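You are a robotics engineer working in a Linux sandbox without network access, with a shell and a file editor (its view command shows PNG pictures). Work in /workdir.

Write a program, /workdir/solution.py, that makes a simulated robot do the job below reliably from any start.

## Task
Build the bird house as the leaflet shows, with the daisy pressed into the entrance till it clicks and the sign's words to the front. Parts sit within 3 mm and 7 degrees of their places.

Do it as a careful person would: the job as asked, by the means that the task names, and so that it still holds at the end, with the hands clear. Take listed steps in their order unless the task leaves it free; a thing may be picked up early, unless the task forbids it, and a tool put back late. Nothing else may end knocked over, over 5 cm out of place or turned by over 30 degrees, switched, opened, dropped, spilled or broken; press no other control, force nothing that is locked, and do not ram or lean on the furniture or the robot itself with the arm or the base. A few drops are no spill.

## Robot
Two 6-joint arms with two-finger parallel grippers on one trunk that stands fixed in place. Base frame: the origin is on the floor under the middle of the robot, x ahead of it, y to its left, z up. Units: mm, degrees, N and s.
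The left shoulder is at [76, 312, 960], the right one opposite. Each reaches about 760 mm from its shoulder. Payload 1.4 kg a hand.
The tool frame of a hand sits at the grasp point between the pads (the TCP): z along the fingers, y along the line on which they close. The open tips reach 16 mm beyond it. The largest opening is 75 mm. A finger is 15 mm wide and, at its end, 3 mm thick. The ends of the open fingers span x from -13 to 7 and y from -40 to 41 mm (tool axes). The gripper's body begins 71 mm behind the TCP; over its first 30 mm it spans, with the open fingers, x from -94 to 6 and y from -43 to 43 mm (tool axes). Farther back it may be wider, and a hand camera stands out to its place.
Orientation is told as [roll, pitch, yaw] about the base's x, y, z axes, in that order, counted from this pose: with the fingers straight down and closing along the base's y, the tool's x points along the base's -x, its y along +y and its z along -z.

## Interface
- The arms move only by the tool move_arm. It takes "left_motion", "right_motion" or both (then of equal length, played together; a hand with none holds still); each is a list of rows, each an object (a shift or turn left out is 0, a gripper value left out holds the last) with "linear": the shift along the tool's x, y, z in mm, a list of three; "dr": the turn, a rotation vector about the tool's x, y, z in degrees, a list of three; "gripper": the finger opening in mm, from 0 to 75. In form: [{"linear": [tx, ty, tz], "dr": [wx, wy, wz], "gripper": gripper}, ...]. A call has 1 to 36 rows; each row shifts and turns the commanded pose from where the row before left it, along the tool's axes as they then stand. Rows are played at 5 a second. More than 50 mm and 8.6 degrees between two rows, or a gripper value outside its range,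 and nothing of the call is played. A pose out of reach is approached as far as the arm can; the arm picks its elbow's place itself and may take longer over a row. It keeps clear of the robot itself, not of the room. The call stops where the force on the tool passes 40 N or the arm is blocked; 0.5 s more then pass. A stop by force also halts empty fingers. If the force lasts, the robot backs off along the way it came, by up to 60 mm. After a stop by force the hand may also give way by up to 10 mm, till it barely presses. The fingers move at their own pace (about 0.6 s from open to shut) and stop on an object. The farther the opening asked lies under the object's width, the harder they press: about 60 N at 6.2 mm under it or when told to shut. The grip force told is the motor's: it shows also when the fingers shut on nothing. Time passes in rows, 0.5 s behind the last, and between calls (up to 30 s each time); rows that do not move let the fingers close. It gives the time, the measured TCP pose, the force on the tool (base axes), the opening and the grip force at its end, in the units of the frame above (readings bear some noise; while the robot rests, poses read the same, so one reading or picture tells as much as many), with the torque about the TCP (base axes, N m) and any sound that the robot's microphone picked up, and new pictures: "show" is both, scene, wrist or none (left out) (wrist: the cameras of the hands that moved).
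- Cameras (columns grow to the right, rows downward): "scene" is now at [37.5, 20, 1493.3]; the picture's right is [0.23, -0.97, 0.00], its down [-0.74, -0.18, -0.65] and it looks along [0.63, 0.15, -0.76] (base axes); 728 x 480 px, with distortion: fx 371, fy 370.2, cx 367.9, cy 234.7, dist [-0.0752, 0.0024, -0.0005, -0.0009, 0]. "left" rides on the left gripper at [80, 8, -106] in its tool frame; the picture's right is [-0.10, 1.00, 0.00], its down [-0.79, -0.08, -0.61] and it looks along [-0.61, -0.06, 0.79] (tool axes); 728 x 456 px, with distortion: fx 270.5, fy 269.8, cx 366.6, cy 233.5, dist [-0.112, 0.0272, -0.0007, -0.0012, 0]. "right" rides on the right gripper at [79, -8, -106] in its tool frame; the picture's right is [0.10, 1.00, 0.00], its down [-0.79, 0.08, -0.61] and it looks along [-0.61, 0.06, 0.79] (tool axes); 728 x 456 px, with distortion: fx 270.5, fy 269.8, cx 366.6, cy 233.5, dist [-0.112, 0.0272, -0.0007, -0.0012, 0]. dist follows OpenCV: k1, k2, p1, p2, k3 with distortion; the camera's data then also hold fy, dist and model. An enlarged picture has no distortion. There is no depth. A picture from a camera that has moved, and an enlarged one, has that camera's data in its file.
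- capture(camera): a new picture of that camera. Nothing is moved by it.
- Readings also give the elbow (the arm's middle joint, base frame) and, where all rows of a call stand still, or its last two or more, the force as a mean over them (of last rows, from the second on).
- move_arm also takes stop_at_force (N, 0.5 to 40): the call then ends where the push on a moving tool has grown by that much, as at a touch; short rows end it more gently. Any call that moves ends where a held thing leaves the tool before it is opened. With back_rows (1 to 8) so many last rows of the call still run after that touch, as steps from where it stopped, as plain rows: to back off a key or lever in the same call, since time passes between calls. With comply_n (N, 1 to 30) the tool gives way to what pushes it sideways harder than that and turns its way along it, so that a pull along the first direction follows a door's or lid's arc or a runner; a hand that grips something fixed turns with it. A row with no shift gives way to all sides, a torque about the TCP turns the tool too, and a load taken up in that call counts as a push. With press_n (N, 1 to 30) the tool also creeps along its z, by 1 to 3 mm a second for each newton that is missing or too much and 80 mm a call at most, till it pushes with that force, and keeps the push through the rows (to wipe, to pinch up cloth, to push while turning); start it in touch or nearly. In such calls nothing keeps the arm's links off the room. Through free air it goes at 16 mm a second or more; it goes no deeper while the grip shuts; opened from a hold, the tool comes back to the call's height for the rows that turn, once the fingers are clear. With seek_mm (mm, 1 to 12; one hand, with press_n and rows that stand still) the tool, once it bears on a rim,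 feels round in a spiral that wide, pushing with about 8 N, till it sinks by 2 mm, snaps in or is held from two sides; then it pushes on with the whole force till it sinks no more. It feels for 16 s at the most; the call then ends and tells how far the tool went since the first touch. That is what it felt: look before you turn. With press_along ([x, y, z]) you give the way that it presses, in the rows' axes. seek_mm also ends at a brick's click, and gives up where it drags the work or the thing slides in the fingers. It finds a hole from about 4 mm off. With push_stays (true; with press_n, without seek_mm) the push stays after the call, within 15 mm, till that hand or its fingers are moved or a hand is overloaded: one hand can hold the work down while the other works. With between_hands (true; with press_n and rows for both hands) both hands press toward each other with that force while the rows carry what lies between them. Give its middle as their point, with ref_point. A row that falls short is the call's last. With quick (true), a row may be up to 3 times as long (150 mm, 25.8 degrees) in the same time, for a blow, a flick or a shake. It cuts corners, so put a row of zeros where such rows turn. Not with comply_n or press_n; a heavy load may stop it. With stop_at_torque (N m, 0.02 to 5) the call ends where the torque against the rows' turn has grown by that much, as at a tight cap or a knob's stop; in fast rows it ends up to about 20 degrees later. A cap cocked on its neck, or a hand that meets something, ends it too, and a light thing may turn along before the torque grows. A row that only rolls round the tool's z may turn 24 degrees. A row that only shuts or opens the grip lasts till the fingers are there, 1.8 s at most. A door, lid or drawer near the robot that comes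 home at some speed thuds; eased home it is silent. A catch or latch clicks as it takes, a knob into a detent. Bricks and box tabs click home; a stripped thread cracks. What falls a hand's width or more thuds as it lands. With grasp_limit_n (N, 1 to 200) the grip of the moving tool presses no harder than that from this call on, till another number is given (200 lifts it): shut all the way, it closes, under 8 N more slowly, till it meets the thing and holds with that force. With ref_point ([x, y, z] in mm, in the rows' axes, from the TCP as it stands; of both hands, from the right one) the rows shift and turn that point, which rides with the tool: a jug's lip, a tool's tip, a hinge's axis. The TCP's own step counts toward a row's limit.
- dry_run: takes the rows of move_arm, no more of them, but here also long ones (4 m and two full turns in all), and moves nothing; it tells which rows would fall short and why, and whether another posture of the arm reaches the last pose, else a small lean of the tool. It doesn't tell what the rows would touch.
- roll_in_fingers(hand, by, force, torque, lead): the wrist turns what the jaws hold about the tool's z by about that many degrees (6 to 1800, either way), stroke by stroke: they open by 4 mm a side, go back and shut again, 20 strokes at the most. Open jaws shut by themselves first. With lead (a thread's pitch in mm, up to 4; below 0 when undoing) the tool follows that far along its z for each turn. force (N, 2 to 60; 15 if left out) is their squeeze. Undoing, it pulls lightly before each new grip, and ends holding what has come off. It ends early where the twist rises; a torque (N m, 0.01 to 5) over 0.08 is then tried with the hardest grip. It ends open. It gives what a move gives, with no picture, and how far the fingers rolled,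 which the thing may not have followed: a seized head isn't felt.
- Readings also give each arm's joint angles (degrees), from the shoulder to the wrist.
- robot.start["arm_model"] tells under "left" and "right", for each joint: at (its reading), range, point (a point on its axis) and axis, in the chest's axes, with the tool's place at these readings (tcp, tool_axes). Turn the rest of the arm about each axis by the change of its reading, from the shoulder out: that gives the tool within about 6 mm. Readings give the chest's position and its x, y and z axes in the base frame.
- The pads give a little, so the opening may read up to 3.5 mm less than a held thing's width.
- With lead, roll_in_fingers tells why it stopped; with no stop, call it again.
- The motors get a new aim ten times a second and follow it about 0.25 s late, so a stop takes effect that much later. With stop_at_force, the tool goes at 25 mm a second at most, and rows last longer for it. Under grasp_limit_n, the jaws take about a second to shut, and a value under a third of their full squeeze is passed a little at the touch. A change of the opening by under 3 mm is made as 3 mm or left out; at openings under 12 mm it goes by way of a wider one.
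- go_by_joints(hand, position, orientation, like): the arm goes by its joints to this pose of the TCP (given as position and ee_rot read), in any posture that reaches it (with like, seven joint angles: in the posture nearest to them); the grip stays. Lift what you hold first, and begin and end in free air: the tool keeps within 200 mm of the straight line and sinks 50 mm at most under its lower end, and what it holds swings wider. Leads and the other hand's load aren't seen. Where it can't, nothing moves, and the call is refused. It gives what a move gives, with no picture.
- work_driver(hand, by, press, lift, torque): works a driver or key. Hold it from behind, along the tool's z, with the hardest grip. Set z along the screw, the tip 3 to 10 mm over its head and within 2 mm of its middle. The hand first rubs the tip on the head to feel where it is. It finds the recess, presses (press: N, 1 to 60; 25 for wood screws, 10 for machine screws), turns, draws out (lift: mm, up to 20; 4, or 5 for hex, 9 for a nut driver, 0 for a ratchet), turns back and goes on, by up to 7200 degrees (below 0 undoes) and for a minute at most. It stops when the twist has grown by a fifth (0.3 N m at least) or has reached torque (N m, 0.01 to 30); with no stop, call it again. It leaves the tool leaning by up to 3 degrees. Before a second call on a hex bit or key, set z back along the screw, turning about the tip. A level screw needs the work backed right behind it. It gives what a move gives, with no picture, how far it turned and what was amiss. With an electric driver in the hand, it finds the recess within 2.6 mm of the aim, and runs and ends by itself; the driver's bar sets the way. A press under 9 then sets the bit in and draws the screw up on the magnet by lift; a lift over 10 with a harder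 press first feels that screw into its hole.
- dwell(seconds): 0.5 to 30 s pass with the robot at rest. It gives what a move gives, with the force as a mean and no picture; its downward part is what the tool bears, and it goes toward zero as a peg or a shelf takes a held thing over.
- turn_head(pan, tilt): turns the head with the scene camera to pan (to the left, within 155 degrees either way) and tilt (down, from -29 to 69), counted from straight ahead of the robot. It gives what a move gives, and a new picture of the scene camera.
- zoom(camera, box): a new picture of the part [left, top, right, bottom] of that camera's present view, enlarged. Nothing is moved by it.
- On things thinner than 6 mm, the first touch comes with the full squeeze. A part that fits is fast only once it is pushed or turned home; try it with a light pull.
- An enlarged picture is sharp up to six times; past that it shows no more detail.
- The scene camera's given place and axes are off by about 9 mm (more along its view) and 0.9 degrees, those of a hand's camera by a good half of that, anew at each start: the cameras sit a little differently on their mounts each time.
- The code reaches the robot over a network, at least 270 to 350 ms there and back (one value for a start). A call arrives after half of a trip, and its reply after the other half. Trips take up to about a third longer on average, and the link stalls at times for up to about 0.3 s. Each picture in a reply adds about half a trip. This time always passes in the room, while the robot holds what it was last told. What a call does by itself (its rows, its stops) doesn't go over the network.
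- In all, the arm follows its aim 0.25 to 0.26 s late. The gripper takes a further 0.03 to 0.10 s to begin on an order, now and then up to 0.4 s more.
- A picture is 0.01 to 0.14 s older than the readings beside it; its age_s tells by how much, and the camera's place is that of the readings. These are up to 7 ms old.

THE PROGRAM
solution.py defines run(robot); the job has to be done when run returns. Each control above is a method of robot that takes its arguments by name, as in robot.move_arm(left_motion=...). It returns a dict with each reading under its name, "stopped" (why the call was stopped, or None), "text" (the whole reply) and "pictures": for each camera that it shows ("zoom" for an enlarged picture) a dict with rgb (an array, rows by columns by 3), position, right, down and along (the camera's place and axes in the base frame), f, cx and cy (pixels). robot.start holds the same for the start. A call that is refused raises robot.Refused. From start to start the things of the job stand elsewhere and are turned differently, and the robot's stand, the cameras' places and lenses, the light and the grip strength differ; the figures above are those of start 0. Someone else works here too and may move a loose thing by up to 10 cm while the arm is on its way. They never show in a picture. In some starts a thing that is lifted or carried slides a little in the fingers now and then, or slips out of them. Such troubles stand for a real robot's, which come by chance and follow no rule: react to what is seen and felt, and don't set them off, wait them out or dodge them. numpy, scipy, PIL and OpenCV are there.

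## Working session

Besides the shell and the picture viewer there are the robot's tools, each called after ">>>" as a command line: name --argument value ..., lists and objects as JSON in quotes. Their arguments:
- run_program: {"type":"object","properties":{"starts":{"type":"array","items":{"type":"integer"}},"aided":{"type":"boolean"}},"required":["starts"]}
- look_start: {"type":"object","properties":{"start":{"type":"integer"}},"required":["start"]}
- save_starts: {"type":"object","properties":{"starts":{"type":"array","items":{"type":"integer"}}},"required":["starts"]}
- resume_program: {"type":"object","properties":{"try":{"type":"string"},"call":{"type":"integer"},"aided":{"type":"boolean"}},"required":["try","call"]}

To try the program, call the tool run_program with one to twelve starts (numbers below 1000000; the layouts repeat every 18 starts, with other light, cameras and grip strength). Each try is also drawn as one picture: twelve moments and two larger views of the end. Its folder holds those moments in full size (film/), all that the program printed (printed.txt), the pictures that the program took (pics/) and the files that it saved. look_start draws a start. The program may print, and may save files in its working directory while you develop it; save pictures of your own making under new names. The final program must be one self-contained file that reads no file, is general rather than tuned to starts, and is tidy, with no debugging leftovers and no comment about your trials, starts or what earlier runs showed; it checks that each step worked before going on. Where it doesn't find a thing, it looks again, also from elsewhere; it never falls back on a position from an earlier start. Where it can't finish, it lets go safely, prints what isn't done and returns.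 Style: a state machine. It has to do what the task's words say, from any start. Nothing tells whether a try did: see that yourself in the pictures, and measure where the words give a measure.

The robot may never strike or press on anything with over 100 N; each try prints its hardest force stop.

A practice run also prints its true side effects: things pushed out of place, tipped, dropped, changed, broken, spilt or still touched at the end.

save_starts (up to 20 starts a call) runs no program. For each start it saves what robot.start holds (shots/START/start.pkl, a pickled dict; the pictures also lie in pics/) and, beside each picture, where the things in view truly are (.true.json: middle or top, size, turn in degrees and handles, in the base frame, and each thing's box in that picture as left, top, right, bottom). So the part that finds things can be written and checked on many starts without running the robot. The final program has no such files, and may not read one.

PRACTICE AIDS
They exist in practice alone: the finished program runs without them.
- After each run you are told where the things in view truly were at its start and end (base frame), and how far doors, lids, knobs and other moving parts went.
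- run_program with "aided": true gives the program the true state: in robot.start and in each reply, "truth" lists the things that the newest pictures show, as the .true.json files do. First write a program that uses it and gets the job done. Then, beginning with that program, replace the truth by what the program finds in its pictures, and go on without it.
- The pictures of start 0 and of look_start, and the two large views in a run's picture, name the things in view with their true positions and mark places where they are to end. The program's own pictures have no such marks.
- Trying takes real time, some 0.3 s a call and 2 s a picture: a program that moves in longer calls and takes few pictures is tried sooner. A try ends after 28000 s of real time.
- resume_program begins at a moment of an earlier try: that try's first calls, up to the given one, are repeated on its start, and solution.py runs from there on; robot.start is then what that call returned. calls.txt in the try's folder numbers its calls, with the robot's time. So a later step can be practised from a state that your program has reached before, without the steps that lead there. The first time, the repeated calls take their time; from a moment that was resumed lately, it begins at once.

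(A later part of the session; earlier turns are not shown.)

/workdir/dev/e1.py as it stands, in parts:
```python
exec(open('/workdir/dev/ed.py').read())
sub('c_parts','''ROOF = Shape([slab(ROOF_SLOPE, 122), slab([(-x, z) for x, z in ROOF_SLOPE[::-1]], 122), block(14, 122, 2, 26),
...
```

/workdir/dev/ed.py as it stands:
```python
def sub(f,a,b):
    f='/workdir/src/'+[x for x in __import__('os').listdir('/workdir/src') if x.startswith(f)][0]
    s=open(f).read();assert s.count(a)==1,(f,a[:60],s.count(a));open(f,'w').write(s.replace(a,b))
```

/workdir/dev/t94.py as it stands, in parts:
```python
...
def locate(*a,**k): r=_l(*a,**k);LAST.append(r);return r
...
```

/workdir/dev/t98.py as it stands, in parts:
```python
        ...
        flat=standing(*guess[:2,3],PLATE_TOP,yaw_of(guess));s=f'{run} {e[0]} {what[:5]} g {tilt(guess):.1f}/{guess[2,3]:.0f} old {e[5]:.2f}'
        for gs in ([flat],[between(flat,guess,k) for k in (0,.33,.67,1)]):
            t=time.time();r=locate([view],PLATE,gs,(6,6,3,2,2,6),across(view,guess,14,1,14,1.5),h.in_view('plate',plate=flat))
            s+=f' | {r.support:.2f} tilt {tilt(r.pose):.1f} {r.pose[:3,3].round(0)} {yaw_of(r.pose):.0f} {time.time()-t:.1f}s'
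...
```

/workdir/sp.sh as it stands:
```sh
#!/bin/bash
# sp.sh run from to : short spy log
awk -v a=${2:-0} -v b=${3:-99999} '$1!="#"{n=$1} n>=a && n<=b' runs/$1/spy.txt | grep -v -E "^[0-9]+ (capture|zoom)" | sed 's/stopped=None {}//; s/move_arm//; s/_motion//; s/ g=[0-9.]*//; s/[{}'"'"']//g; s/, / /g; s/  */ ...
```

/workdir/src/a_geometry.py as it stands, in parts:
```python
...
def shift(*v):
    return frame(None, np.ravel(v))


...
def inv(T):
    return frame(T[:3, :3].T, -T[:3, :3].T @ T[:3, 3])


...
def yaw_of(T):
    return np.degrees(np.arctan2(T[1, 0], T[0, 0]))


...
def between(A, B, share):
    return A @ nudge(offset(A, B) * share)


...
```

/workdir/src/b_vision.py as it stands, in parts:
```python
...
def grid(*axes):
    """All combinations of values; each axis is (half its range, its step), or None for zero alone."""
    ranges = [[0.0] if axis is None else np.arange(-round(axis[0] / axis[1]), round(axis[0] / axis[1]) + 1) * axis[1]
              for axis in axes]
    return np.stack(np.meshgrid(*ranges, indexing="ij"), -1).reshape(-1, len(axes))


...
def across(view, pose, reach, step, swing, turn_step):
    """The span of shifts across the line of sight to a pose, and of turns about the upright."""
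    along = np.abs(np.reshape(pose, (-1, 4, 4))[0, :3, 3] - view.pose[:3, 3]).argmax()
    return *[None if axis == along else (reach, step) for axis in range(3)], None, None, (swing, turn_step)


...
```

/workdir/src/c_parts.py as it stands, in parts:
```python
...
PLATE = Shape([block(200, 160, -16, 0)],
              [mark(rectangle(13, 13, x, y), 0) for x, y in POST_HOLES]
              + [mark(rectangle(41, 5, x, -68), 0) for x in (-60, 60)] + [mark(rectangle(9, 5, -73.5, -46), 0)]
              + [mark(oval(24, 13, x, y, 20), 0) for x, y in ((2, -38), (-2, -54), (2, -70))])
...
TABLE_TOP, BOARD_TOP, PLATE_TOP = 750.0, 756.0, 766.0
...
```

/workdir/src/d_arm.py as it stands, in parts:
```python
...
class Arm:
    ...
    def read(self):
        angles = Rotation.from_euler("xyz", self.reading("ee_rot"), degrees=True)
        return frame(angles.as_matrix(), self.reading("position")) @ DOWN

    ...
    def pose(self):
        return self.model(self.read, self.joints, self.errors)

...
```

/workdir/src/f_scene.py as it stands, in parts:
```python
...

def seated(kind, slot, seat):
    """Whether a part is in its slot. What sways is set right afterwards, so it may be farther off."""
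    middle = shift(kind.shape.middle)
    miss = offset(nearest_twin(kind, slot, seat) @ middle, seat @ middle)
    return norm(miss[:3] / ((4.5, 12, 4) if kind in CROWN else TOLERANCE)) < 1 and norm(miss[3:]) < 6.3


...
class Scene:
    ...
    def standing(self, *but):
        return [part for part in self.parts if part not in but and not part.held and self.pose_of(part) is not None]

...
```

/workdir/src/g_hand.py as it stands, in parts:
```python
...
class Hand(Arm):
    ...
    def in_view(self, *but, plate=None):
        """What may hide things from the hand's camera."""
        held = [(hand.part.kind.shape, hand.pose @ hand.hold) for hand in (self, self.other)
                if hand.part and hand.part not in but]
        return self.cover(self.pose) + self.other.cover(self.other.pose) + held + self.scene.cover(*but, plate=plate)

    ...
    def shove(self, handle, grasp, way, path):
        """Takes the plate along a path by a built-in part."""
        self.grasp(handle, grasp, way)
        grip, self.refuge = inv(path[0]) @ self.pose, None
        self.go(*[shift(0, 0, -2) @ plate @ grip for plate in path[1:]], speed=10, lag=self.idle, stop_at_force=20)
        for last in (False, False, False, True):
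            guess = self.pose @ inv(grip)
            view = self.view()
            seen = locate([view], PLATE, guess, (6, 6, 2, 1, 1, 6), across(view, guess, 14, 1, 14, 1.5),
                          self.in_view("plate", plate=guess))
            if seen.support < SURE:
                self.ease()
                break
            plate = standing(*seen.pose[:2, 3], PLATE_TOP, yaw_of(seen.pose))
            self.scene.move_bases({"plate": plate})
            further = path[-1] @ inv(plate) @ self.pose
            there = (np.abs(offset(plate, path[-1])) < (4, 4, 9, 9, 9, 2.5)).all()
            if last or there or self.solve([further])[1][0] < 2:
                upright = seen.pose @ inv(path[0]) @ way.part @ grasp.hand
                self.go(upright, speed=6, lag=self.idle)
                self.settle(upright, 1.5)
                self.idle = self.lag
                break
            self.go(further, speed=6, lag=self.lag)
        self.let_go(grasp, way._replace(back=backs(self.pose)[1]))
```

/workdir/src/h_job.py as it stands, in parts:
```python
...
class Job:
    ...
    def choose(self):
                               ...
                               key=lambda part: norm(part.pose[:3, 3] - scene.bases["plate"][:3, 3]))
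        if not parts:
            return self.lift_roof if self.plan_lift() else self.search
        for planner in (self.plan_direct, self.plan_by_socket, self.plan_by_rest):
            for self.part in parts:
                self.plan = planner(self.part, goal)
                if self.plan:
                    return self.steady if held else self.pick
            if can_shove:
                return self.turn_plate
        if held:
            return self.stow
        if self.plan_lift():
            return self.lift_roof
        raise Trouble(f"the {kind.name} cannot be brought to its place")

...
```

```bash
cd /workdir && cat > /tmp/e3.py <<'P'
exec(open('/workdir/dev/ed.py').read())
sub('g_hand','''            guess = self.pose @ inv(grip)
            view = self.view()
            seen = locate([view], PLATE, guess, (6, 6, 2, 1, 1, 6), across(view, guess, 14, 1, 14, 1.5),
                          self.in_view("plate", plate=guess))
''','''            guess, view = flat_plate(self.pose @ inv(grip)), self.view()
            seen = locate([view], PLATE, [shift(step) @ guess for step in grid((10, 10), (10, 10), None)],
                          (6, 6, 3, 1, 1, 6), across(view, guess, 10, 1, 14, 1.5), self.in_view("plate", plate=guess))
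''')
sub('g_hand','''            plate = standing(*seen.pose[:2, 3], PLATE_TOP, yaw_of(seen.pose))
''','''            plate = flat_plate(seen.pose)
''')
sub('g_hand','''        """Takes the plate along a path by a built-in part."""
''','''        """Takes the plate along a path by a built-in part. That part leans with the soft wrist, so the plate trails."""
''')
sub('f_scene','''def seated(kind, slot, seat):''','''def flat_plate(pose):
    return standing(*pose[:2, 3], PLATE_TOP, yaw_of(pose))


def seated(kind, slot, seat):''')
sub('h_job','''            if can_shove:
                return self.turn_plate
        if held:''','''        if can_shove:
            return self.turn_plate
        if held:''')
P
python /tmp/e3.py; awk 'length>120' src/*.py
python - <<'P'
import re
s=open('/workdir/dev/t98.py').read()
s=s.replace("for gs in ([flat],[between(flat,guess,k) for k in (0,.33,.67,1)]):","for gs in ([shift(st)@flat for st in grid((10,10),(10,10),None)],):").replace("(6,6,3,2,2,6),across(view,guess,14,1,14,1.5)","(6,6,3,1,1,6),across(view,flat,10,1,14,1.5)")
open('/workdir/dev/t98.py','w').write(s)
P
(python dev/t98.py 049 044 040 > /tmp/o1 2>&1 &  python dev/t98.py 048 042 043 > /tmp/o2 2>&1; wait); cat /tmp/o1 /tmp/o2 | wc -l;  cat /tmp/o1 /tmp/o2 | awk -F'|' '{split($2,a," "); if (a[1]<0.9 || a[3]>1) print}'; tail -3 /tmp/o2
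```

```text
257
043_start227 151 post g 4.9/767 old 0.51 | 0.89 tilt 0.8 [463.  -2. 766.] -94 1.4s 
043_start227 153 post g 5.5/768 old 0.53 | 0.88 tilt 0.8 [443.  13. 767.] -91 1.1s 
043_start227 155 post g 5.3/768 old 0.46 | 0.87 tilt 0.8 [435.  15. 767.] -90 1.3s -> [437.  11.] -90
048_start259 108 post g 3.2/769 old 0.59 | 0.98 tilt 0.8 [440. -43. 765.] -87 1.3s 
048_start259 110 post g 4.3/770 old 0.57 | 0.98 tilt 0.7 [435. -32. 765.] -90 1.1s 
048_start259 112 post g 4.3/771 old 0.57 | 0.98 tilt 0.7 [432. -25. 766.] -89 1.0s -> [433. -28.] -90
```

```bash
cd /workdir && grep -n "SLIDE fence\|^# pick fence\|Setback" runs/049_start269/spy.txt | cut -c1-120 | tr '\n' ';'; echo; ./sp.sh 049_start269 660 760 200 | cut -c1-130 | grep "^#" | head -90
```

```text
513:# Setback: the side wall has slid in the fingers.;959:# pick fence None R5/30;960:# SLIDE fence 4.9 7.6;1200:# Setback: the fence does not go in.;1444:# Setback: the fence does not go in.;1463:# Setback: the fence has slid in the fingers.;1742:# Setback: the fence does not go in.;2006:# Setback: the fence does not go in.;2029:# pick fence None R5/30;2030:# SLIDE fence 5.2 -5.0;2089:# pick fence 10 R64/40;
# choose sign None
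# plan_righting sign None
# pick fence None R5/30
# SLIDE fence 4.9 7.6
# steady fence None R5/30
# carry fence None R5/30
# holderr [ 3.6 0.2 5. -0.1 -7.6 0.1]
# mouth [[4.3 2.9 45.4] [4.3 2.6 46.1]] rot [ 0.5 -1. -0.4] lag [-1.8 0.5 1.3]
# insert fence None R5/30
# holderr [ 3.7 0.1 5.1 -0.1 -7.6 0.2]
# mouth [[-2.6 2.7 11.7] [-2.6 2.7 11.5]] rot [0.4 0.3 0.1] lag [0.4 3.1 1.3]
# holderr [ 1. 0.1 3.1 0.1 -7.6 0.6]
# mouth [[1.3 -0.1 1.1] [1.3 0.1 1.1]] rot [0.2 0. 0.3] lag [1. 2.6 1.5]
# lead -2.6 -> [ 0.5 -0.3 -2.5 0.1 -0.1 0.3]
# lead -5.5 -> [ 0.7 0.2 -2.7 0.1 0. 0.3]
# rub -5.5 -> [ 0.1 0.2 -2.7 0.2 0.1 0.3]
# felt [-0.0,-0.0,-2.7]
# holderr [ 3.7 0.1 5.1 -0.1 -7.6 0.2]
# mouth [[-2.0 -0.2 3.1] [-2.0 -0.3 3.1]] rot [-0. -0. -0.2] lag [0.7 3. 1.4]
# felt [0.0,0.0,-0.0]
# lead -2.6 -> [-1.2 0.3 -0.1 0.2 0. -0.2]
# rub -5.5 -> [-1.6 0.4 -0.7 0.1 0.5 -0.1]
# felt [-0.0,-0.0,-0.0]
# holderr [ 1.1 0.1 3.2 0.1 -7.6 0.6]
# mouth [[1.8 -0.8 1.5] [1.8 -0.6 1.5]] rot [-0.1 0. 0.2] lag [1. 2.4 2. ]
# felt [-3.7,-0.2,-2.8]
# felt [-3.7,-0.2,-2.8]
# holderr [ 2.2 0. 3.9 -0. -7.5 0.5]
# mouth [[-5.8 0.5 3.2] [-5.8 0.6 3.0]] rot [0.1 0.3 0.1] lag [2.8 2.7 2.1]
# felt [-2.1,-0.1,-1.5]
# felt [-2.1,-0.1,-1.5]
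# holderr [ 3.7 0.3 5.1 0.1 -7.5 0.7]
# mouth [[-4.4 -1.3 5.0] [-4.4 -1.0 5.0]] rot [0. 0. 0.4] lag [3.4 2.2 3. ]
# felt [0.5,0.0,0.3]
# felt [0.5,0.0,0.3]
# holderr [ 1.1 0.1 3.2 -0. -7.6 0.6]
# mouth [[2.6 -0.1 -1.9] [2.6 -0.3 -1.7]] rot [-0. -0.3 -0.3] lag [2.7 1.9 0.8]
# felt [-3.9,-0.2,-2.9]
# felt [-3.9,-0.2,-2.9]
# holderr [ 1.1 0.1 3.2 0.2 -7.7 0.4]
# mouth [[-1.2 1.9 2.2] [-1.2 1.6 2.2]] rot [-0.4 -0.1 -0.5] lag [1.6 3.2 2.9]
# felt [-3.2,-0.1,-2.4]
# felt [-3.2,-0.1,-2.4]
# holderr [ 3.7 0.2 5.1 0.1 -7.6 0.2]
# mouth [[-6.0 -0.1 3.1] [-6.0 -0.3 3.1]] rot [ 0.1 0.1 -0.3] lag [1.8 3.1 2.1]
# felt [0.2,0.0,0.1]
# felt [0.2,0.0,0.1]
# holderr [ 3.7 0.3 5.1 0.1 -7.5 0.8]
# mouth [[-0.7 -2.0 4.9] [-0.7 -1.4 5.0]] rot [ 0.4 -0.2 0.9] lag [2.5 2.2 3. ]
# felt [0.3,0.0,0.2]
# felt [0.3,0.0,0.2]
# holderr [ 1.1 0.1 3.1 -0. -7.6 0.5]
# mouth [[1.9 -0.1 -0.9] [1.9 -0.2 -1.0]] rot [ 0.3 0. -0.1] lag [1.2 2.2 1.8]
# felt [-3.8,-0.2,-2.8]
# felt [-3.8,-0.2,-2.8]
# holderr [ 1. 0.1 3.2 0.1 -7.7 0.5]
# mouth [[-1.8 0.4 -0.8] [-1.8 0.1 -0.8]] rot [-0.6 -0.1 -0.5] lag [0.3 2.2 0.8]
# felt [-3.7,-0.2,-2.8]
# lead -2.6 -> [ 0.1 0.3 -0. -0. 0. -0.1]
# rub -5.5 -> [-0.7 0.3 0.3 0.2 0.2 -0. ]
# felt [-0.0,0.0,-2.8]
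# holderr [ 2.2 0.1 4. -0. -7.6 0.4]
# mouth [[-3.3 -1.6 3.5] [-3.3 -1.4 3.3]] rot [0.1 0.3 0.3] lag [1.8 1.5 1.1]
# felt [0.0,0.0,-1.3]
# felt [0.0,0.0,-1.3]
# holderr [ 2.1 0.1 3.9 0. -7.4 0.4]
# mouth [[-0.5 -0.1 2.8] [-0.5 0.0 2.7]] rot [-0. 0. 0.3] lag [2.6 1.3 1.4]
# felt [0.0,0.0,-1.3]
# lead -2.6 -> [-0. 0. -0.7 0.1 0.3 -0.1]
# lead -5.5 -> [-0.5 0. -0.6 0.1 0.3 -0.1]
# rub -5.5 -> [-1.3 -0.5 -0.8 -0.2 0.7 -0.2]
# felt [-1.9,-0.1,-1.4]
# holderr [ 3.7 -0. 5.1 -0.2 -7.6 0.1]
# mouth [[-1.7 2.3 5.0] [-1.7 1.8 4.9]] rot [-0.1 0.2 -0.8] lag [3.4 2.1 2.4]
# felt [0.2,0.0,0.2]
# felt [0.2,0.0,0.2]
```

```bash
cd /workdir && ls && wc -l src/*.py && diff -r src bak/src_048 | head -150
```

```text
__pycache__
bak
dev
dry.sh
dry2.sh
mk.sh
pics
runs
shots
solution.py
sp.sh
src
st.sh
start0
   244 src/a_geometry.py
   225 src/b_vision.py
   230 src/c_parts.py
   312 src/d_arm.py
   227 src/e_plan.py
   475 src/f_scene.py
   544 src/g_hand.py
   251 src/h_job.py
  2508 total
diff -r src/f_scene.py bak/src_048/f_scene.py
18,21d17
< def flat_plate(pose):
<     return standing(*pose[:2, 3], PLATE_TOP, yaw_of(pose))
< 
< 
diff -r src/g_hand.py bak/src_048/g_hand.py
522c522
<         """Takes the plate along a path by a built-in part. That part leans with the soft wrist, so the plate trails."""
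---
>         """Takes the plate along a path by a built-in part."""
527,529c527,530
<             guess, view = flat_plate(self.pose @ inv(grip)), self.view()
<             seen = locate([view], PLATE, [shift(step) @ guess for step in grid((10, 10), (10, 10), None)],
<                           (6, 6, 3, 1, 1, 6), across(view, guess, 10, 1, 14, 1.5), self.in_view("plate", plate=guess))
---
>             guess = self.pose @ inv(grip)
>             view = self.view()
>             seen = locate([view], PLATE, guess, (6, 6, 2, 1, 1, 6), across(view, guess, 14, 1, 14, 1.5),
>                           self.in_view("plate", plate=guess))
533c534
<             plate = flat_plate(seen.pose)
---
>             plate = standing(*seen.pose[:2, 3], PLATE_TOP, yaw_of(seen.pose))
diff -r src/h_job.py bak/src_048/h_job.py
78,79c78,79
<         if can_shove:
<             return self.turn_plate
---
>             if can_shove:
>                 return self.turn_plate
```

```bash
cd /workdir && cat src/g_hand.py
```

```text
# ---------------------------------------------------------------- what a hand can do

# Where the attempts to enter a place aim, in shares of the slack.
ASIDES = np.array([(0, 0)] * 6 + [(0, 1), (0, -1), (1, 0), (-1, 0), (0, 0)] * 3)
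# The ways of the aim onto a rim, round on it and into the place.
TOUCHING, SINKING = np.outer((1.5, 0.2, -1.2, -2.6), Z), np.outer((-4, -5.5), Z)
RUBBING = np.array([apply(turn(Z * 45 * k), (r, 0, -2.8)) for k, r in enumerate([*np.linspace(1.5, 3.5, 16), 2, 0])])
LONGEST_LEAD = 108  # of the aim over the hand; with more the arm counts as blocked
# Where a hand takes its bearings from: its swing, tilt and height.
PLATE_LOOKS = [(0, 12, 185), (-35, 8, 160), (35, 18, 150), (0, 35, 170), (-15, 15, 200), (20, 25, 190)]
BOARD_LOOKS = [(-70, 10, 190), (70, 10, 190), (-45, 15, 200), (45, 15, 200)]


class Hand(Arm):
    """An arm at work.

    While it holds a part, hold is that part's pose in the tool's frame. While it works close to things, refuge is a
    pose in free air that it can go straight back to, and idle is the lag that it has when it touches nothing.
    """

    def __init__(self, link, name, scene):
        super().__init__(link, name)
        self.scene, self.other = scene, None
        self.part = self.hold = self.first_hold = self.taken_by = self.held_gap = self.refuge = None
        self.idle, self.setbacks = np.eye(4), 0
        self.parking = self.chain.solve(tool_pose((195, 525 * self.side, 1020), 55 * self.side, 5))[0]

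    @property
    def parked(self):
        return self.forward(self.parking)[0][0]

    def present_grasp(self):
        return Grasp(inv(self.hold), self.taken_by.width)

    def balls(self, opening=None):
        balls = hand_balls(max(self.gap, opening or 0))
        return np.concatenate([balls, placed(self.part.kind.balls, self.hold)[0]]) if self.part else balls

    def room(self, *but):
        other = self.other
        near = norm(other.pose[:3, 3] - other.parked[:3, 3]) > 60
        return Room(self.scene.obstacles(*but), arm_balls(other, other.joints, other.balls())[0] if near else None)

    def way_to(self, *goals, opening=None, margin=14.0):
        """Poses through free air to the first of the goals that the hand can reach; or None."""
        room, balls = self.room(), self.balls(opening)
        return next(filter(None, (route(self, goal, room, balls, margin) for goal in goals)), None)

    def travel(self, *goals, opening=None):
        poses = self.way_to(*goals, opening=opening) or self.way_to(*goals, opening=opening, margin=7.0)
        if poses is None:
            raise Trouble(f"the {self.name} arm finds no clear way")
        self.fly(*poses, opening=opening)

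    def fly(self, *poses, **options):
        self.refuge = None
        done = self.go(*poses, **options)
        if norm(self.lag[:3, 3]) > 7 or norm(rotvec(self.lag)) > 2:
            self.aim = self.read
        self.idle = self.lag
        self.check_grip()
        if not done:
            raise Trouble(f"the {self.name} arm was stopped on its way")

    def park(self):
        if norm(self.pose[:3, 3] - self.parked[:3, 3]) > 40:
            if self.scene.bases:
                self.travel(self.parked)
            else:
                self.fly(self.parked)

    def ease(self):
        """Takes all push off the hand."""
        self.play([between(self.aim, self.read @ self.idle, share) for share in (0.25, 0.5, 0.75, 1)])

    def back_off(self):
        """Gets out into free air, with the part that the hand still holds."""
        if self.refuge is not None:
            self.ease()
            if not self.part and self.held_gap and self.gap < self.held_gap + 3:
                self.grip(min(75, self.gap + 10))
            self.fly(self.refuge, speed=8, lag=self.idle)
        if self.scene.bases and self.way_to(self.parked, margin=7.0) is None:
            self.fly(*self.forward(self.chain.raised(self.joints, 6, 2)[None])[0], speed=10, stop_at_force=15)

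    def view(self, points=None, margin=12):
        """A picture of the hand's camera, placed in the base frame and enlarged to hold the points."""
        pose = self.pose
        view = self.picture(None if points is None else apply(inv(pose), points), margin)
        view.pose = pose @ self.mount
        return view

    def views(self, points):
        """A whole and an enlarged picture; they are taken anew while the arm has not come to rest."""
        for _ in range(4):
            views = [self.view(), self.view(points)]
            if norm(views[0].told - views[1].told) < 0.45:
                break
            self.link.call("dwell", seconds=1)
        return views

    def in_view(self, *but, plate=None):
        """What may hide things from the hand's camera."""
        held = [(hand.part.kind.shape, hand.pose @ hand.hold) for hand in (self, self.other)
                if hand.part and hand.part not in but]
        return self.cover(self.pose) + self.other.cover(self.other.pose) + held + self.scene.cover(*but, plate=plate)

    def take_bearings(self):
        """Learns the arm's errors from looks at the plate and at the board on its side."""
        good = 0
        for name, looks, enough in (("plate", PLATE_LOOKS, 3), (self.name, BOARD_LOOKS, 5)):
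            for look in looks:
                if good < enough:
                    good += self.take_bearing(name, *look, not good)
            if not good:
                raise Trouble(f"the {self.name} hand's camera does not find the plate")

    def take_bearing(self, name, swing, tilt, height, first):
        base = self.scene.bases[name]
        away = base[:3, 3] - self.shoulder
        yaw = np.degrees(np.arctan2(away[1], away[0])) + swing * self.side
        reach = apply(standing(*away, yaw), (-60 - 2 * tilt, 0, 0)) * (1, 1, 0)
        place = self.shoulder * (1, 1, 0) + unit(reach) * min(norm(reach), 420 + 2 * tilt)
        poses = self.way_to(*[tool_pose(place + Z * (PLATE_TOP + height + up), yaw, tilt) for up in (0, 40, -20)],
                            margin=35 if first else 22)
        if poses is None:
            return False
        self.fly(*poses)
        if first and not self.calibrate():
            return False
        doubt = 1.0 if first else 0.5
        view = self.view(apply(base, BASES[name].points), 45 * doubt)
        seen = locate_widely(view, BASES[name], base, doubt, self.in_view(name))
        if seen.support > 0.6:
            self.learn(base @ inv(seen.pose) @ self.pose, 1 if name == "plate" else 2)
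        return seen.support > 0.6

    # ------------------------------------------------------------ seeing things from close by

    def sight_base(self, views, name, pose, cover=()):
        """The pose of a board or the plate, from its own edges or else from what is built on it.

        Gives the supposed pose if next to nothing of it is in view, and None if the views tell against it.
        """
        def fit(shape, *own):
            hiding = [*cover, *self.in_view(*own, plate=pose if name == "plate" else None)]
            near = better(*[locate(views, shape, pose, spread, search, hiding) for search in (short, span)], 0.03)
            if near.support > 0.65 or near.shown < 12:
                return near
            guesses = [shift(-2 * Z) @ pose, shift(2 * Z) @ pose, locate_widely(views[0], shape, pose, 0.7, hiding)[0]]
            return better(near, locate(views, shape, guesses, spread, span, hiding), 0.06)

        spread = (5, 5, 3, 0.7, 0.7, 2)
        short, span = across(views[0], pose, 3, 0.5, 1, 0.5), across(views[0], pose, 12, 1, 4, 1)
        seen = fit(BASES[name], name)
        built = [part for part in self.scene.standing() if part.step is not None]
        if name == "plate" and built and (seen.support < 0.7 or seen.shown < 25):
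            house = fit(self.scene.house(), *built)
            seen = house if house.shown > 12 and (house.support > 0.5 or seen.shown < 12) else seen
        return pose if seen.shown < 12 else seen.pose if seen.support > 0.5 else None

    def take_note(self, name, base):
        """Learns from a base that has been sighted about where it is known to be. Gives its pose thereafter."""
        known, before = self.scene.bases[name], self.pose
        miss = np.abs(offset(known, base)) / ((10, 10, 10, 3, 3, 3) if name == "plate" else (30, 30, 15, 3, 3, 3))
        if base is not known and miss.max() < 1:
            self.learn(known @ inv(base) @ before, 1.5 if name == "plate" else 3)
            base = self.pose @ inv(before) @ base
        return base

    def find(self, part, pose):
        """The pose of a standing or lying part, or None; what it rests on or beside helps to tell its height."""
        shape, scene = part.kind.shape, self.scene
        name = scene.nearest_base(apply(pose, shape.middle))
        base = self.sight_base([self.view()], name, scene.bases[name])
        anchored = base is not None and base is not scene.bases[name]
        if anchored:
            base = self.take_note(name, base)
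            pose = base @ inv(scene.bases[name]) @ pose
        view = self.view(apply(pose, shape.points), 30)
        cover = self.in_view(part, plate=base if name == "plate" else None)
        twist = 1 if part.kind in PANELS else 3
        seen = better(*[locate([view], shape, pose, (reach / 3, reach / 3, 1.2 if anchored else 3, 1, 1, twist),
                               across(view, pose, reach, 0.7, 6, 2), cover)
                        for reach in ((2, 12) if anchored else (10, 20))])
        if seen.support < 0.65:
            guesses = [shift(0, 0, side * (BOARD_TOP - TABLE_TOP)) @ pose for side in (-1, 1)]
            seen = better(seen, locate([view], shape, guesses, (4, 4, 3, 2, 2, 3), across(view, pose, 16, 0.7, 6, 2),
                                       cover))
        return seen.pose if seen.support > SURE else None

    def sight_held(self, views):
        """Finds where the part sits in the fingers: near where it was taken, unless it has clearly slid down.

        A thin part shows edge-on and blends with a slot close under it, so there a poorer fit has to do.
        """
        kind, hand, cover, thin = self.part.kind, self.pose, self.in_view(self.part), self.taken_by.width < 8
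        before, lean, depth = self.first_hold, 4 if kind.rolls else 0.8, 0.7 if thin else 2.5
        twist = 2 if kind in PANELS and not thin else lean
        sight = apply(before, kind.mouth).mean(0) - self.mount[:3, 3]
        axes = hand @ turn(Y * np.degrees(np.arctan2(sight[0], sight[2])))
        seen = better(*[locate(order, kind.shape, hand @ before, (1 + reach / 3, 0.7, depth, lean, lean, twist),
                               ((reach, 0.3), (1, 0.25), None, None, None, None), cover, axes)
                        for order, reach in ((views, 1.5), (views[::-1], 6))], 0.04)
        if seen.support < (SURE if thin and self.refuge is not None else 0.75):
            down = -unit(hand[2, :3] * (1, 0, 1))
            guesses = [hand @ shift(0, 0, 8) @ turn(Y * tilt) @ shift(down * slide - 8 * Z) @ before @ turn(Z * roll)
                       for slide in range(0, 36, 7) for tilt in (-24, -12, 0, 12, 24)
                       for roll in ((-16, -8, 0, 8, 16) if kind is A_DAISY else (0,))]
            slid = locate(views, kind.shape, guesses, (4, 0.7, 2 * depth, lean, 4, lean),
                          ((5, 0.5), None, None, None, (6, 1.5), None), cover, axes)
            if better(seen, slid) is slid and slid.support * slid.shown > seen.support * seen.shown:
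                seen, self.first_hold = slid, inv(hand) @ slid.pose
        if seen.support < SURE:
            raise Trouble(f"the {kind.name} is not to be seen in the fingers")
        self.hold = inv(hand) @ seen.pose
        change = offset(inv(before), inv(self.first_hold))
        if norm(change[:3]) > 7 or norm(change[3:]) > (18 if kind.rolls else 7):
            raise Trouble(f"the {kind.name} has slid in the fingers")

    def sight_place(self, plan, base):
        """Looks at the held part and at its place. Gives the base's pose and the part's goal, as seen from here."""
        kind, scene, place = self.part.kind, self.scene, plan.goal
        mouths = np.r_[apply(self.pose @ self.hold, kind.mouth),
                       apply(base @ place.slot @ shift(0, 0, place.sink), kind.mouth)]
        views = self.views((mouths[:, None] + 22 * np.r_[np.eye(3), -np.eye(3)]).reshape(-1, 3))
        self.sight_held(views)
        base = self.sight_base(views, place.base, base)
        if base is None:
            raise Trouble("the plate or board is not where it was")
        strays = []
        for guide in map(scene.built, place.guides):
            pose = base @ guide.seat
            seen = locate(views, guide.kind.shape, pose, guide.kind.wobble, None, self.in_view(guide, plate=base), pose)
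            if seen.support > 0.5:
                guide.seat = inv(base) @ seen.pose
            slot = STEPS[guide.step].slot
            strays.append(nearest_twin(guide.kind, guide.seat, slot) @ inv(slot))
        goal = place.slot
        if len(strays) == 1:
            goal = strays[0] @ goal
        elif strays:
            ends = apply(goal @ shift(0, 0, place.sink), kind.mouth)
            a, b = (apply(stray, end) for stray, end in zip(strays, ends))
            swing = np.degrees(np.cross(unit(ends[1] - ends[0]), unit(b - a))[2])
            goal = shift((a + b) / 2 - ends.mean(0)) @ about(ends.mean(0), turn(Z * swing)) @ goal
        return base, nearest_twin(kind, base @ goal, plan.place.part)

    def sight_seat(self, part, plan):
        """Looks how a part that has been let go sits. Gives its pose on its base; or None."""
        place, kind = plan.goal, part.kind
        known = self.scene.bases[place.base]
        views = self.views(apply(plan.place.part, kind.shape.points))
        base = self.sight_base(views, place.base, known, [(kind.shape, plan.place.part)])
        base = known if base is None else base
        pose = base @ inv(known) @ plan.place.part
        seen = locate(views, kind.shape, pose, np.array(kind.wobble) * 2,
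                      ((2, 0.5), (2, 0.5), (12, 1), None, None, (9, 3) if kind.rolls else None),
                      self.in_view(part, plate=base if place.base == "plate" else None), pose)
        return inv(base) @ seen.pose if seen.support > SURE else None

    def step_back(self):
        """Moves, if there is room for it, to where the hand's camera has another view of what is before it."""
        if poses := self.way_to(*[shift(back) @ self.pose for back in backs(self.pose, 35)[::-1]], margin=7.0):
            self.fly(*poses)

    def look_around(self):
        """Looks for the missing parts from above."""
        for reach, heading in ((300, 0), (420, -30), (460, -55), (440, 0)):
            heading *= self.side
            place = apply(standing(*self.shoulder[:2], 0, heading), (reach, 0, 1030))
            if self.scene.missing() and (poses := self.way_to(tool_pose(place, heading, 15))):
                self.fly(*poses)
                chart = Chart(self.view())
                for part in self.scene.missing():
                    self.scene.hunt(part, chart, None, lambda shape, pose, _: self.view(apply(pose, shape.points), 30))

    # ------------------------------------------------------------ taking and letting go

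    def grasp(self, part, grasp, way):
        """Shuts the fingers on a part."""
        self.travel(shift(way.back) @ way.part @ grasp.hand, opening=opening_for(grasp, PICK_PLAY))
        pose = self.find(part, way.part)
        if pose is None:
            self.step_back()
            pose = self.find(part, way.part)
            if pose is None:
                if part.step is None:
                    part.lose(part.pose)
                raise Trouble(f"the {part.kind.name} is not where it was")
            self.travel(shift(way.back) @ pose @ grasp.hand)
        hand = pose @ grasp.hand
        self.refuge = shift(way.back) @ hand
        self.go(*[shift(way.back * share) @ hand for share in (0.8, 0.55)], speed=12)
        tight = self.gap < grasp.width + 9
        if tight:
            self.settle(shift(way.back * 0.55) @ hand, 0.8)
        self.go(shift(way.back * 0.3) @ hand, hand, speed=8, lag=between(np.eye(4), self.lag, 1.0 if tight else 0.7))
        if self.settle(hand) > 4 and not grasp.low:
            raise Trouble(f"the fingers are stopped short of the {part.kind.name}")
        self.idle = self.lag
        if grasp.low:
            self.go(shift(0, 0, -4) @ hand, speed=3, lag=self.idle)
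        self.grip(0)
        self.hold = self.first_hold = nudge(offset(self.pose, hand) * (1, 0, 1, 0, 1, 0)) @ inv(grasp.hand)
        self.taken_by, self.held_gap, self.setbacks = grasp, self.gap, 0
        if abs(self.gap - grasp.width + 1.6) > 3.2 or self.gap < 1.5:
            raise Trouble(f"the fingers missed the {part.kind.name}")

    def take(self, part, plan):
        """Grasps a part and lifts it. A panel that binds in its slot and holds the hand back is lowered again."""
        self.grasp(part, plan.grasp, plan.pick)
        self.part, part.held, hand = part, True, self.pose
        self.fly(shift(part.out / 2) @ hand, shift(part.out) @ hand, speed=9, lag=self.lag)
        if part.kind in PANELS and norm((self.pose - hand)[:3, 3] - part.out) > 14:
            self.fly(shift(-part.out) @ self.pose, speed=5, lag=self.idle)
            self.let_go(plan.grasp, plan.pick, PICK_PLAY)
            raise Trouble(f"the {part.kind.name} binds where it stands")

    def check_grip(self):
        if self.part and self.gap < max(1.0, self.held_gap - 8):
            part, self.part = self.part, None
            part.lose(self.pose)
            raise Trouble(f"the {part.kind.name} has slipped from the fingers")

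    def put_down(self):
        """Lowers the held part onto a bare spot on or between the boards and lets it go there."""
        scene, hand, room = self.scene, self.pose, self.room()
        points = apply(hand @ self.hold, self.part.kind.solid.points)
        foot = np.r_[points[:, :2].mean(0), points[:, 2].min()]
        spots = sorted(scene.middle + grid((90, 15), (390, 15), None),
                       key=lambda spot: norm(spot - scene.bases[self.name][:3, 3]))
        goals = [shift(np.r_[spot[:2], scene.ground(spot) + 9] - foot) @ hand for spot in spots]
        self.travel(*itertools.compress(goals, room.gap(placed(self.balls(75), goals)) > 8))
        self.go(shift(0, 0, -12) @ self.pose, speed=5, lag=self.idle)
        self.let_go(self.present_grasp(), Way(0, self.pose @ self.hold, Z * 60))

    def let_go(self, grasp, way, play=PLACE_PLAY):
        """Opens the fingers and draws them away from the part, as far as the arm reaches."""
        self.grip(opening_for(grasp, play))
        if self.part:
            self.part.lose(way.part)
            self.part = None
        poses = [shift(way.back * share) @ self.pose for share in (0.3, 0.6, 1)]
        self.fly(*poses[:1 + (self.solve(poses[1:])[1] > 0).sum()], speed=10, lag=self.idle)

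    def set_right(self, part, grasp, way, motion):
        """Moves a part that is built in by a little."""
        self.grasp(part, grasp, way)
        goal = shift(Z) @ motion @ self.pose
        self.go(goal, speed=3, lag=self.idle)
        self.settle(goal, 0.6)
        self.idle = self.lag
        self.let_go(grasp, way)
        part.seat = inv(self.scene.bases["plate"]) @ motion @ self.scene.pose_of(part)

    # ------------------------------------------------------------ putting parts in

    def carry(self, plan):
        """Brings the held part before its place. Gives the base's pose as the hand's camera shows it."""
        place, out = plan.goal, plan.goal.out
        rim = apply(plan.place.part @ shift(0, 0, place.sink - 12), self.part.kind.mouth)
        stands = [shift(out + unit(out) * more) @ plan.place.part @ inv(self.hold) for more in (27, 12, 0)]
        easy = itertools.compress(stands[:2], self.solve(stands[:2])[1] > 7)
        self.travel(*[stand for stand in easy if self.sees(stand, rim).any()], stands[2])
        base = self.take_note(place.base, self.sight_place(plan, self.scene.bases[place.base])[0])
        self.refuge = self.pose
        return base

    def height(self, goal):
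        """How far the held part is from its goal, along the way in."""
        return (inv(goal) @ self.pose @ self.hold)[2, 3]

    def lead(self, goal, shifts):
        """Takes the aim, row by row, to where the held part is so shifted from a goal. Gives its height then."""
        reads = self.reads_for([goal @ shift(step) @ inv(self.hold) for step in shifts])
        done = self.play([read @ self.idle for read in reads])
        self.check_grip()
        if not done:
            raise Trouble(f"the {self.name} arm does not get the {self.part.kind.name} to its place")
        return self.height(goal)

    def hover(self, goal, height):
        """Brings the held part to a height over its goal, always from above, so that the arm lags alike.

        Tells whether it hangs free there.
        """
        now, hand = self.height(goal), self.pose
        rise = [shift(goal[:3, 2] * (height + 12 - now)) @ hand] if now < height + 8 else []
        self.go(*rise, goal @ shift(0, 0, height + 10) @ inv(self.hold), speed=9, lag=self.idle)
        now = self.lead(goal, np.outer(np.add(height, (6, 3, 1, 0)), Z))
        self.refuge = shift(goal[:3, 2] * 18) @ self.pose
        if now > height + 1.8 and self.lead(goal, np.outer(np.add(height, (-1.7, -3.4)), Z)) > now - 1.0:
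            return False
        self.idle = self.lag
        return True

    def felt(self, goal, sink, touches):
        """Moves a goal to the height at which the held part has touched its rim.

        It moves by turns along the way in and along the line of sight, about which a picture tells least.
        """
        if not touches:
            return goal
        heights = sorted((inv(goal) @ touch @ self.hold)[2, 3] for touch in touches[-3:])
        excess = heights[len(heights) // 2] - sink
        way = axis = goal[:3, 2]
        if len(touches) % 2 == 0 and abs(excess) < 4.5:
            sight = unit(apply(self.pose @ self.hold, self.part.kind.mouth).mean(0) - (self.pose @ self.mount)[:3, 3])
            way = axis + 20 * (sight @ axis) * sight
        return shift(way * excess / (way @ axis)) @ goal

    def enter(self, plan, base):
        """Tries till the held part has entered its place. Gives its goal."""
        kind, sink, touches = self.part.kind, plan.goal.sink, []
        seen = nearest_twin(kind, base @ plan.goal.slot, plan.place.part)
        for attempt, aside in enumerate(ASIDES):
            if not self.hover(self.felt(seen, sink, touches), sink + (10 if attempt == 0 else 3.5)):
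                touches.append(self.pose)
                continue
            base, seen = self.sight_place(plan, base)
            goal = self.felt(seen, sink, touches)
            miss = np.abs(apply(inv(goal) @ self.pose @ self.hold, kind.mouth) - kind.mouth)[:, :2]
            if (miss > kind.slack + 1.3).any() or not 0.5 < self.height(goal) - sink < 7:
                continue
            aim = goal @ shift(*aside * kind.slack, sink)
            if self.lead(aim, TOUCHING) < -0.6 and self.lead(aim, SINKING) < -3.1:
                return goal
            touches.append(self.pose)
            entered = min(-3.1, self.height(aim) - 1.5)
            if kind not in PANELS and self.lead(aim, np.r_[RUBBING, SINKING]) < entered:
                return goal
        raise Trouble(f"the {kind.name} does not go in")

    def push_home(self, goal, sink):
        """Lowers a part that has entered its place, presses it down if it needs that and takes the push off it."""
        kind, short = self.part.kind, self.present_grasp().shortfall(sink)
        goal, axis, entered, force = goal @ shift(0, 0, short), goal[:3, 2], self.pose, 0
        start = self.height(goal)
        while force <= kind.push and (height := self.height(goal)) > (1.5 if short > 3 else -8):
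            stride = np.clip(height + (short <= 3), 3, 6 if height > start - 4 else 12)
            self.go(*[shift(axis * (height - start - stride * share)) @ entered for share in (0.5, 1)], speed=6,
                    lag=self.idle @ self.strain(-axis * force))
            self.check_grip()
            if height - self.height(goal) < min(stride / 2, 2):
                if self.height(goal) < 5 and force >= kind.push - 4:
                    break
                force += 4
        height = self.height(goal)
        self.go(shift(axis * 2) @ self.pose, speed=6, lag=self.idle)
        if height < -7:
            self.hold = self.first_hold = inv(self.taken_by.hand)
            raise Trouble(f"the {kind.name} does not reach down as far as it seemed to")
        if height > 0.45 * sink:
            raise Trouble(f"the {kind.name} sticks on its way in")
        if kind in CROWN:
            self.settle(shift(axis * (height - start + 1)) @ entered)
            self.idle = self.lag

    def press_home(self, goal):
        """Presses the held part till it clicks, while the other hand holds the work down and against the push."""
        axis, helper = goal[:3, 2], self.other
        home, rest = self.reads_for([goal @ shift(0, 0, 1) @ inv(self.hold)])[0] @ self.idle, helper.aim

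        def press(force, weight=14):
            lead = helper.strain(axis * 0.7 * force - Z * weight)
            aims = {self: home @ self.strain(-axis * force),
                    helper: between(rest, rest @ lead, min(1, LONGEST_LEAD / norm(lead[:3, 3])))}
            before = {hand: hand.read for hand in aims}
            reply = self.link.call("move_arm", **{
                f"{hand.name}_motion": hand.motion([between(hand.aim, aim, k / 4) for k in (1, 2, 3, 4, 4, 4)])
                for hand, aim in aims.items()})
            for hand in aims:
                hand.aim = (before if reply["stopped"] else aims)[hand]
            return reply

        clicked = False
        for force in range(0, 37, 3):
            reply = press(force)
            clicked = re.search(r"heard:.*(snap|click)", reply["text"])
            if clicked or reply["stopped"] or self.height(goal) < -12:
                break
        for share in (0.7, 0.35, 0):
            if not reply["stopped"]:
                reply = press(force * share, 14 if share else 8)
        helper.ease()
        if not clicked:
            raise Trouble(f"the {self.part.kind.name} does not click")

    def lay_down(self, plan, base):
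        """Lowers the held part onto a flat top."""
        for height in (12, -1.5):
            goal = nearest_twin(self.part.kind, base @ plan.goal.slot, plan.place.part)
            self.go(shift(0, 0, height) @ goal @ inv(self.hold), speed=6, lag=self.idle)
            if height > 0:
                self.idle = self.lag
                base, _ = self.sight_place(plan, base)
        self.ease()

    # ------------------------------------------------------------ moving the plate

    def stroke(self, handle, path):
        """How the hand gets the plate farthest along a path by a built-in part: cost, grasp, way and plate poses."""
        scene, plate = self.scene, path[0]
        usable, best = usable_grasps(self, handle.kind)[:8], None
        fixed = self.room("plate", *[part for part in scene.parts if part.step is not None])
        for twin in handle.kind.twins:
            found = ways(self, handle.kind, usable, scene.pose_of(handle), Z * 5, self.room(handle), PICK_PLAY, [twin])
            for grasp, way in found.items():
                hands = np.array(path) @ inv(plate) @ way.part @ grasp.hand
                joints, slack = self.solve(np.r_[hands, shift(backs(hands[0])[1]) @ hands])
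                fine = (slack > 7) & (fixed.gap(arm_balls(self, joints, hand_balls(40))) > 8)
                length = np.argmin(np.r_[fine.reshape(2, -1).all(0), False])
                cost = grasp.cost + way.cost - length
                if length > 1 and (best is None or cost < best[0]):
                    best = cost, grasp, way, path[:length]
        return best

    def shove(self, handle, grasp, way, path):
        """Takes the plate along a path by a built-in part. That part leans with the soft wrist, so the plate trails."""
        self.grasp(handle, grasp, way)
        grip, self.refuge = inv(path[0]) @ self.pose, None
        self.go(*[shift(0, 0, -2) @ plate @ grip for plate in path[1:]], speed=10, lag=self.idle, stop_at_force=20)
        for last in (False, False, False, True):
            guess, view = flat_plate(self.pose @ inv(grip)), self.view()
            seen = locate([view], PLATE, [shift(step) @ guess for step in grid((10, 10), (10, 10), None)],
                          (6, 6, 3, 1, 1, 6), across(view, guess, 10, 1, 14, 1.5), self.in_view("plate", plate=guess))
            if seen.support < SURE:
                self.ease()
                break
            plate = flat_plate(seen.pose)
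            self.scene.move_bases({"plate": plate})
            further = path[-1] @ inv(plate) @ self.pose
            there = (np.abs(offset(plate, path[-1])) < (4, 4, 9, 9, 9, 2.5)).all()
            if last or there or self.solve([further])[1][0] < 2:
                upright = seen.pose @ inv(path[0]) @ way.part @ grasp.hand
                self.go(upright, speed=6, lag=self.idle)
                self.settle(upright, 1.5)
                self.idle = self.lag
                break
            self.go(further, speed=6, lag=self.lag)
        self.let_go(grasp, way._replace(back=backs(self.pose)[1]))
```

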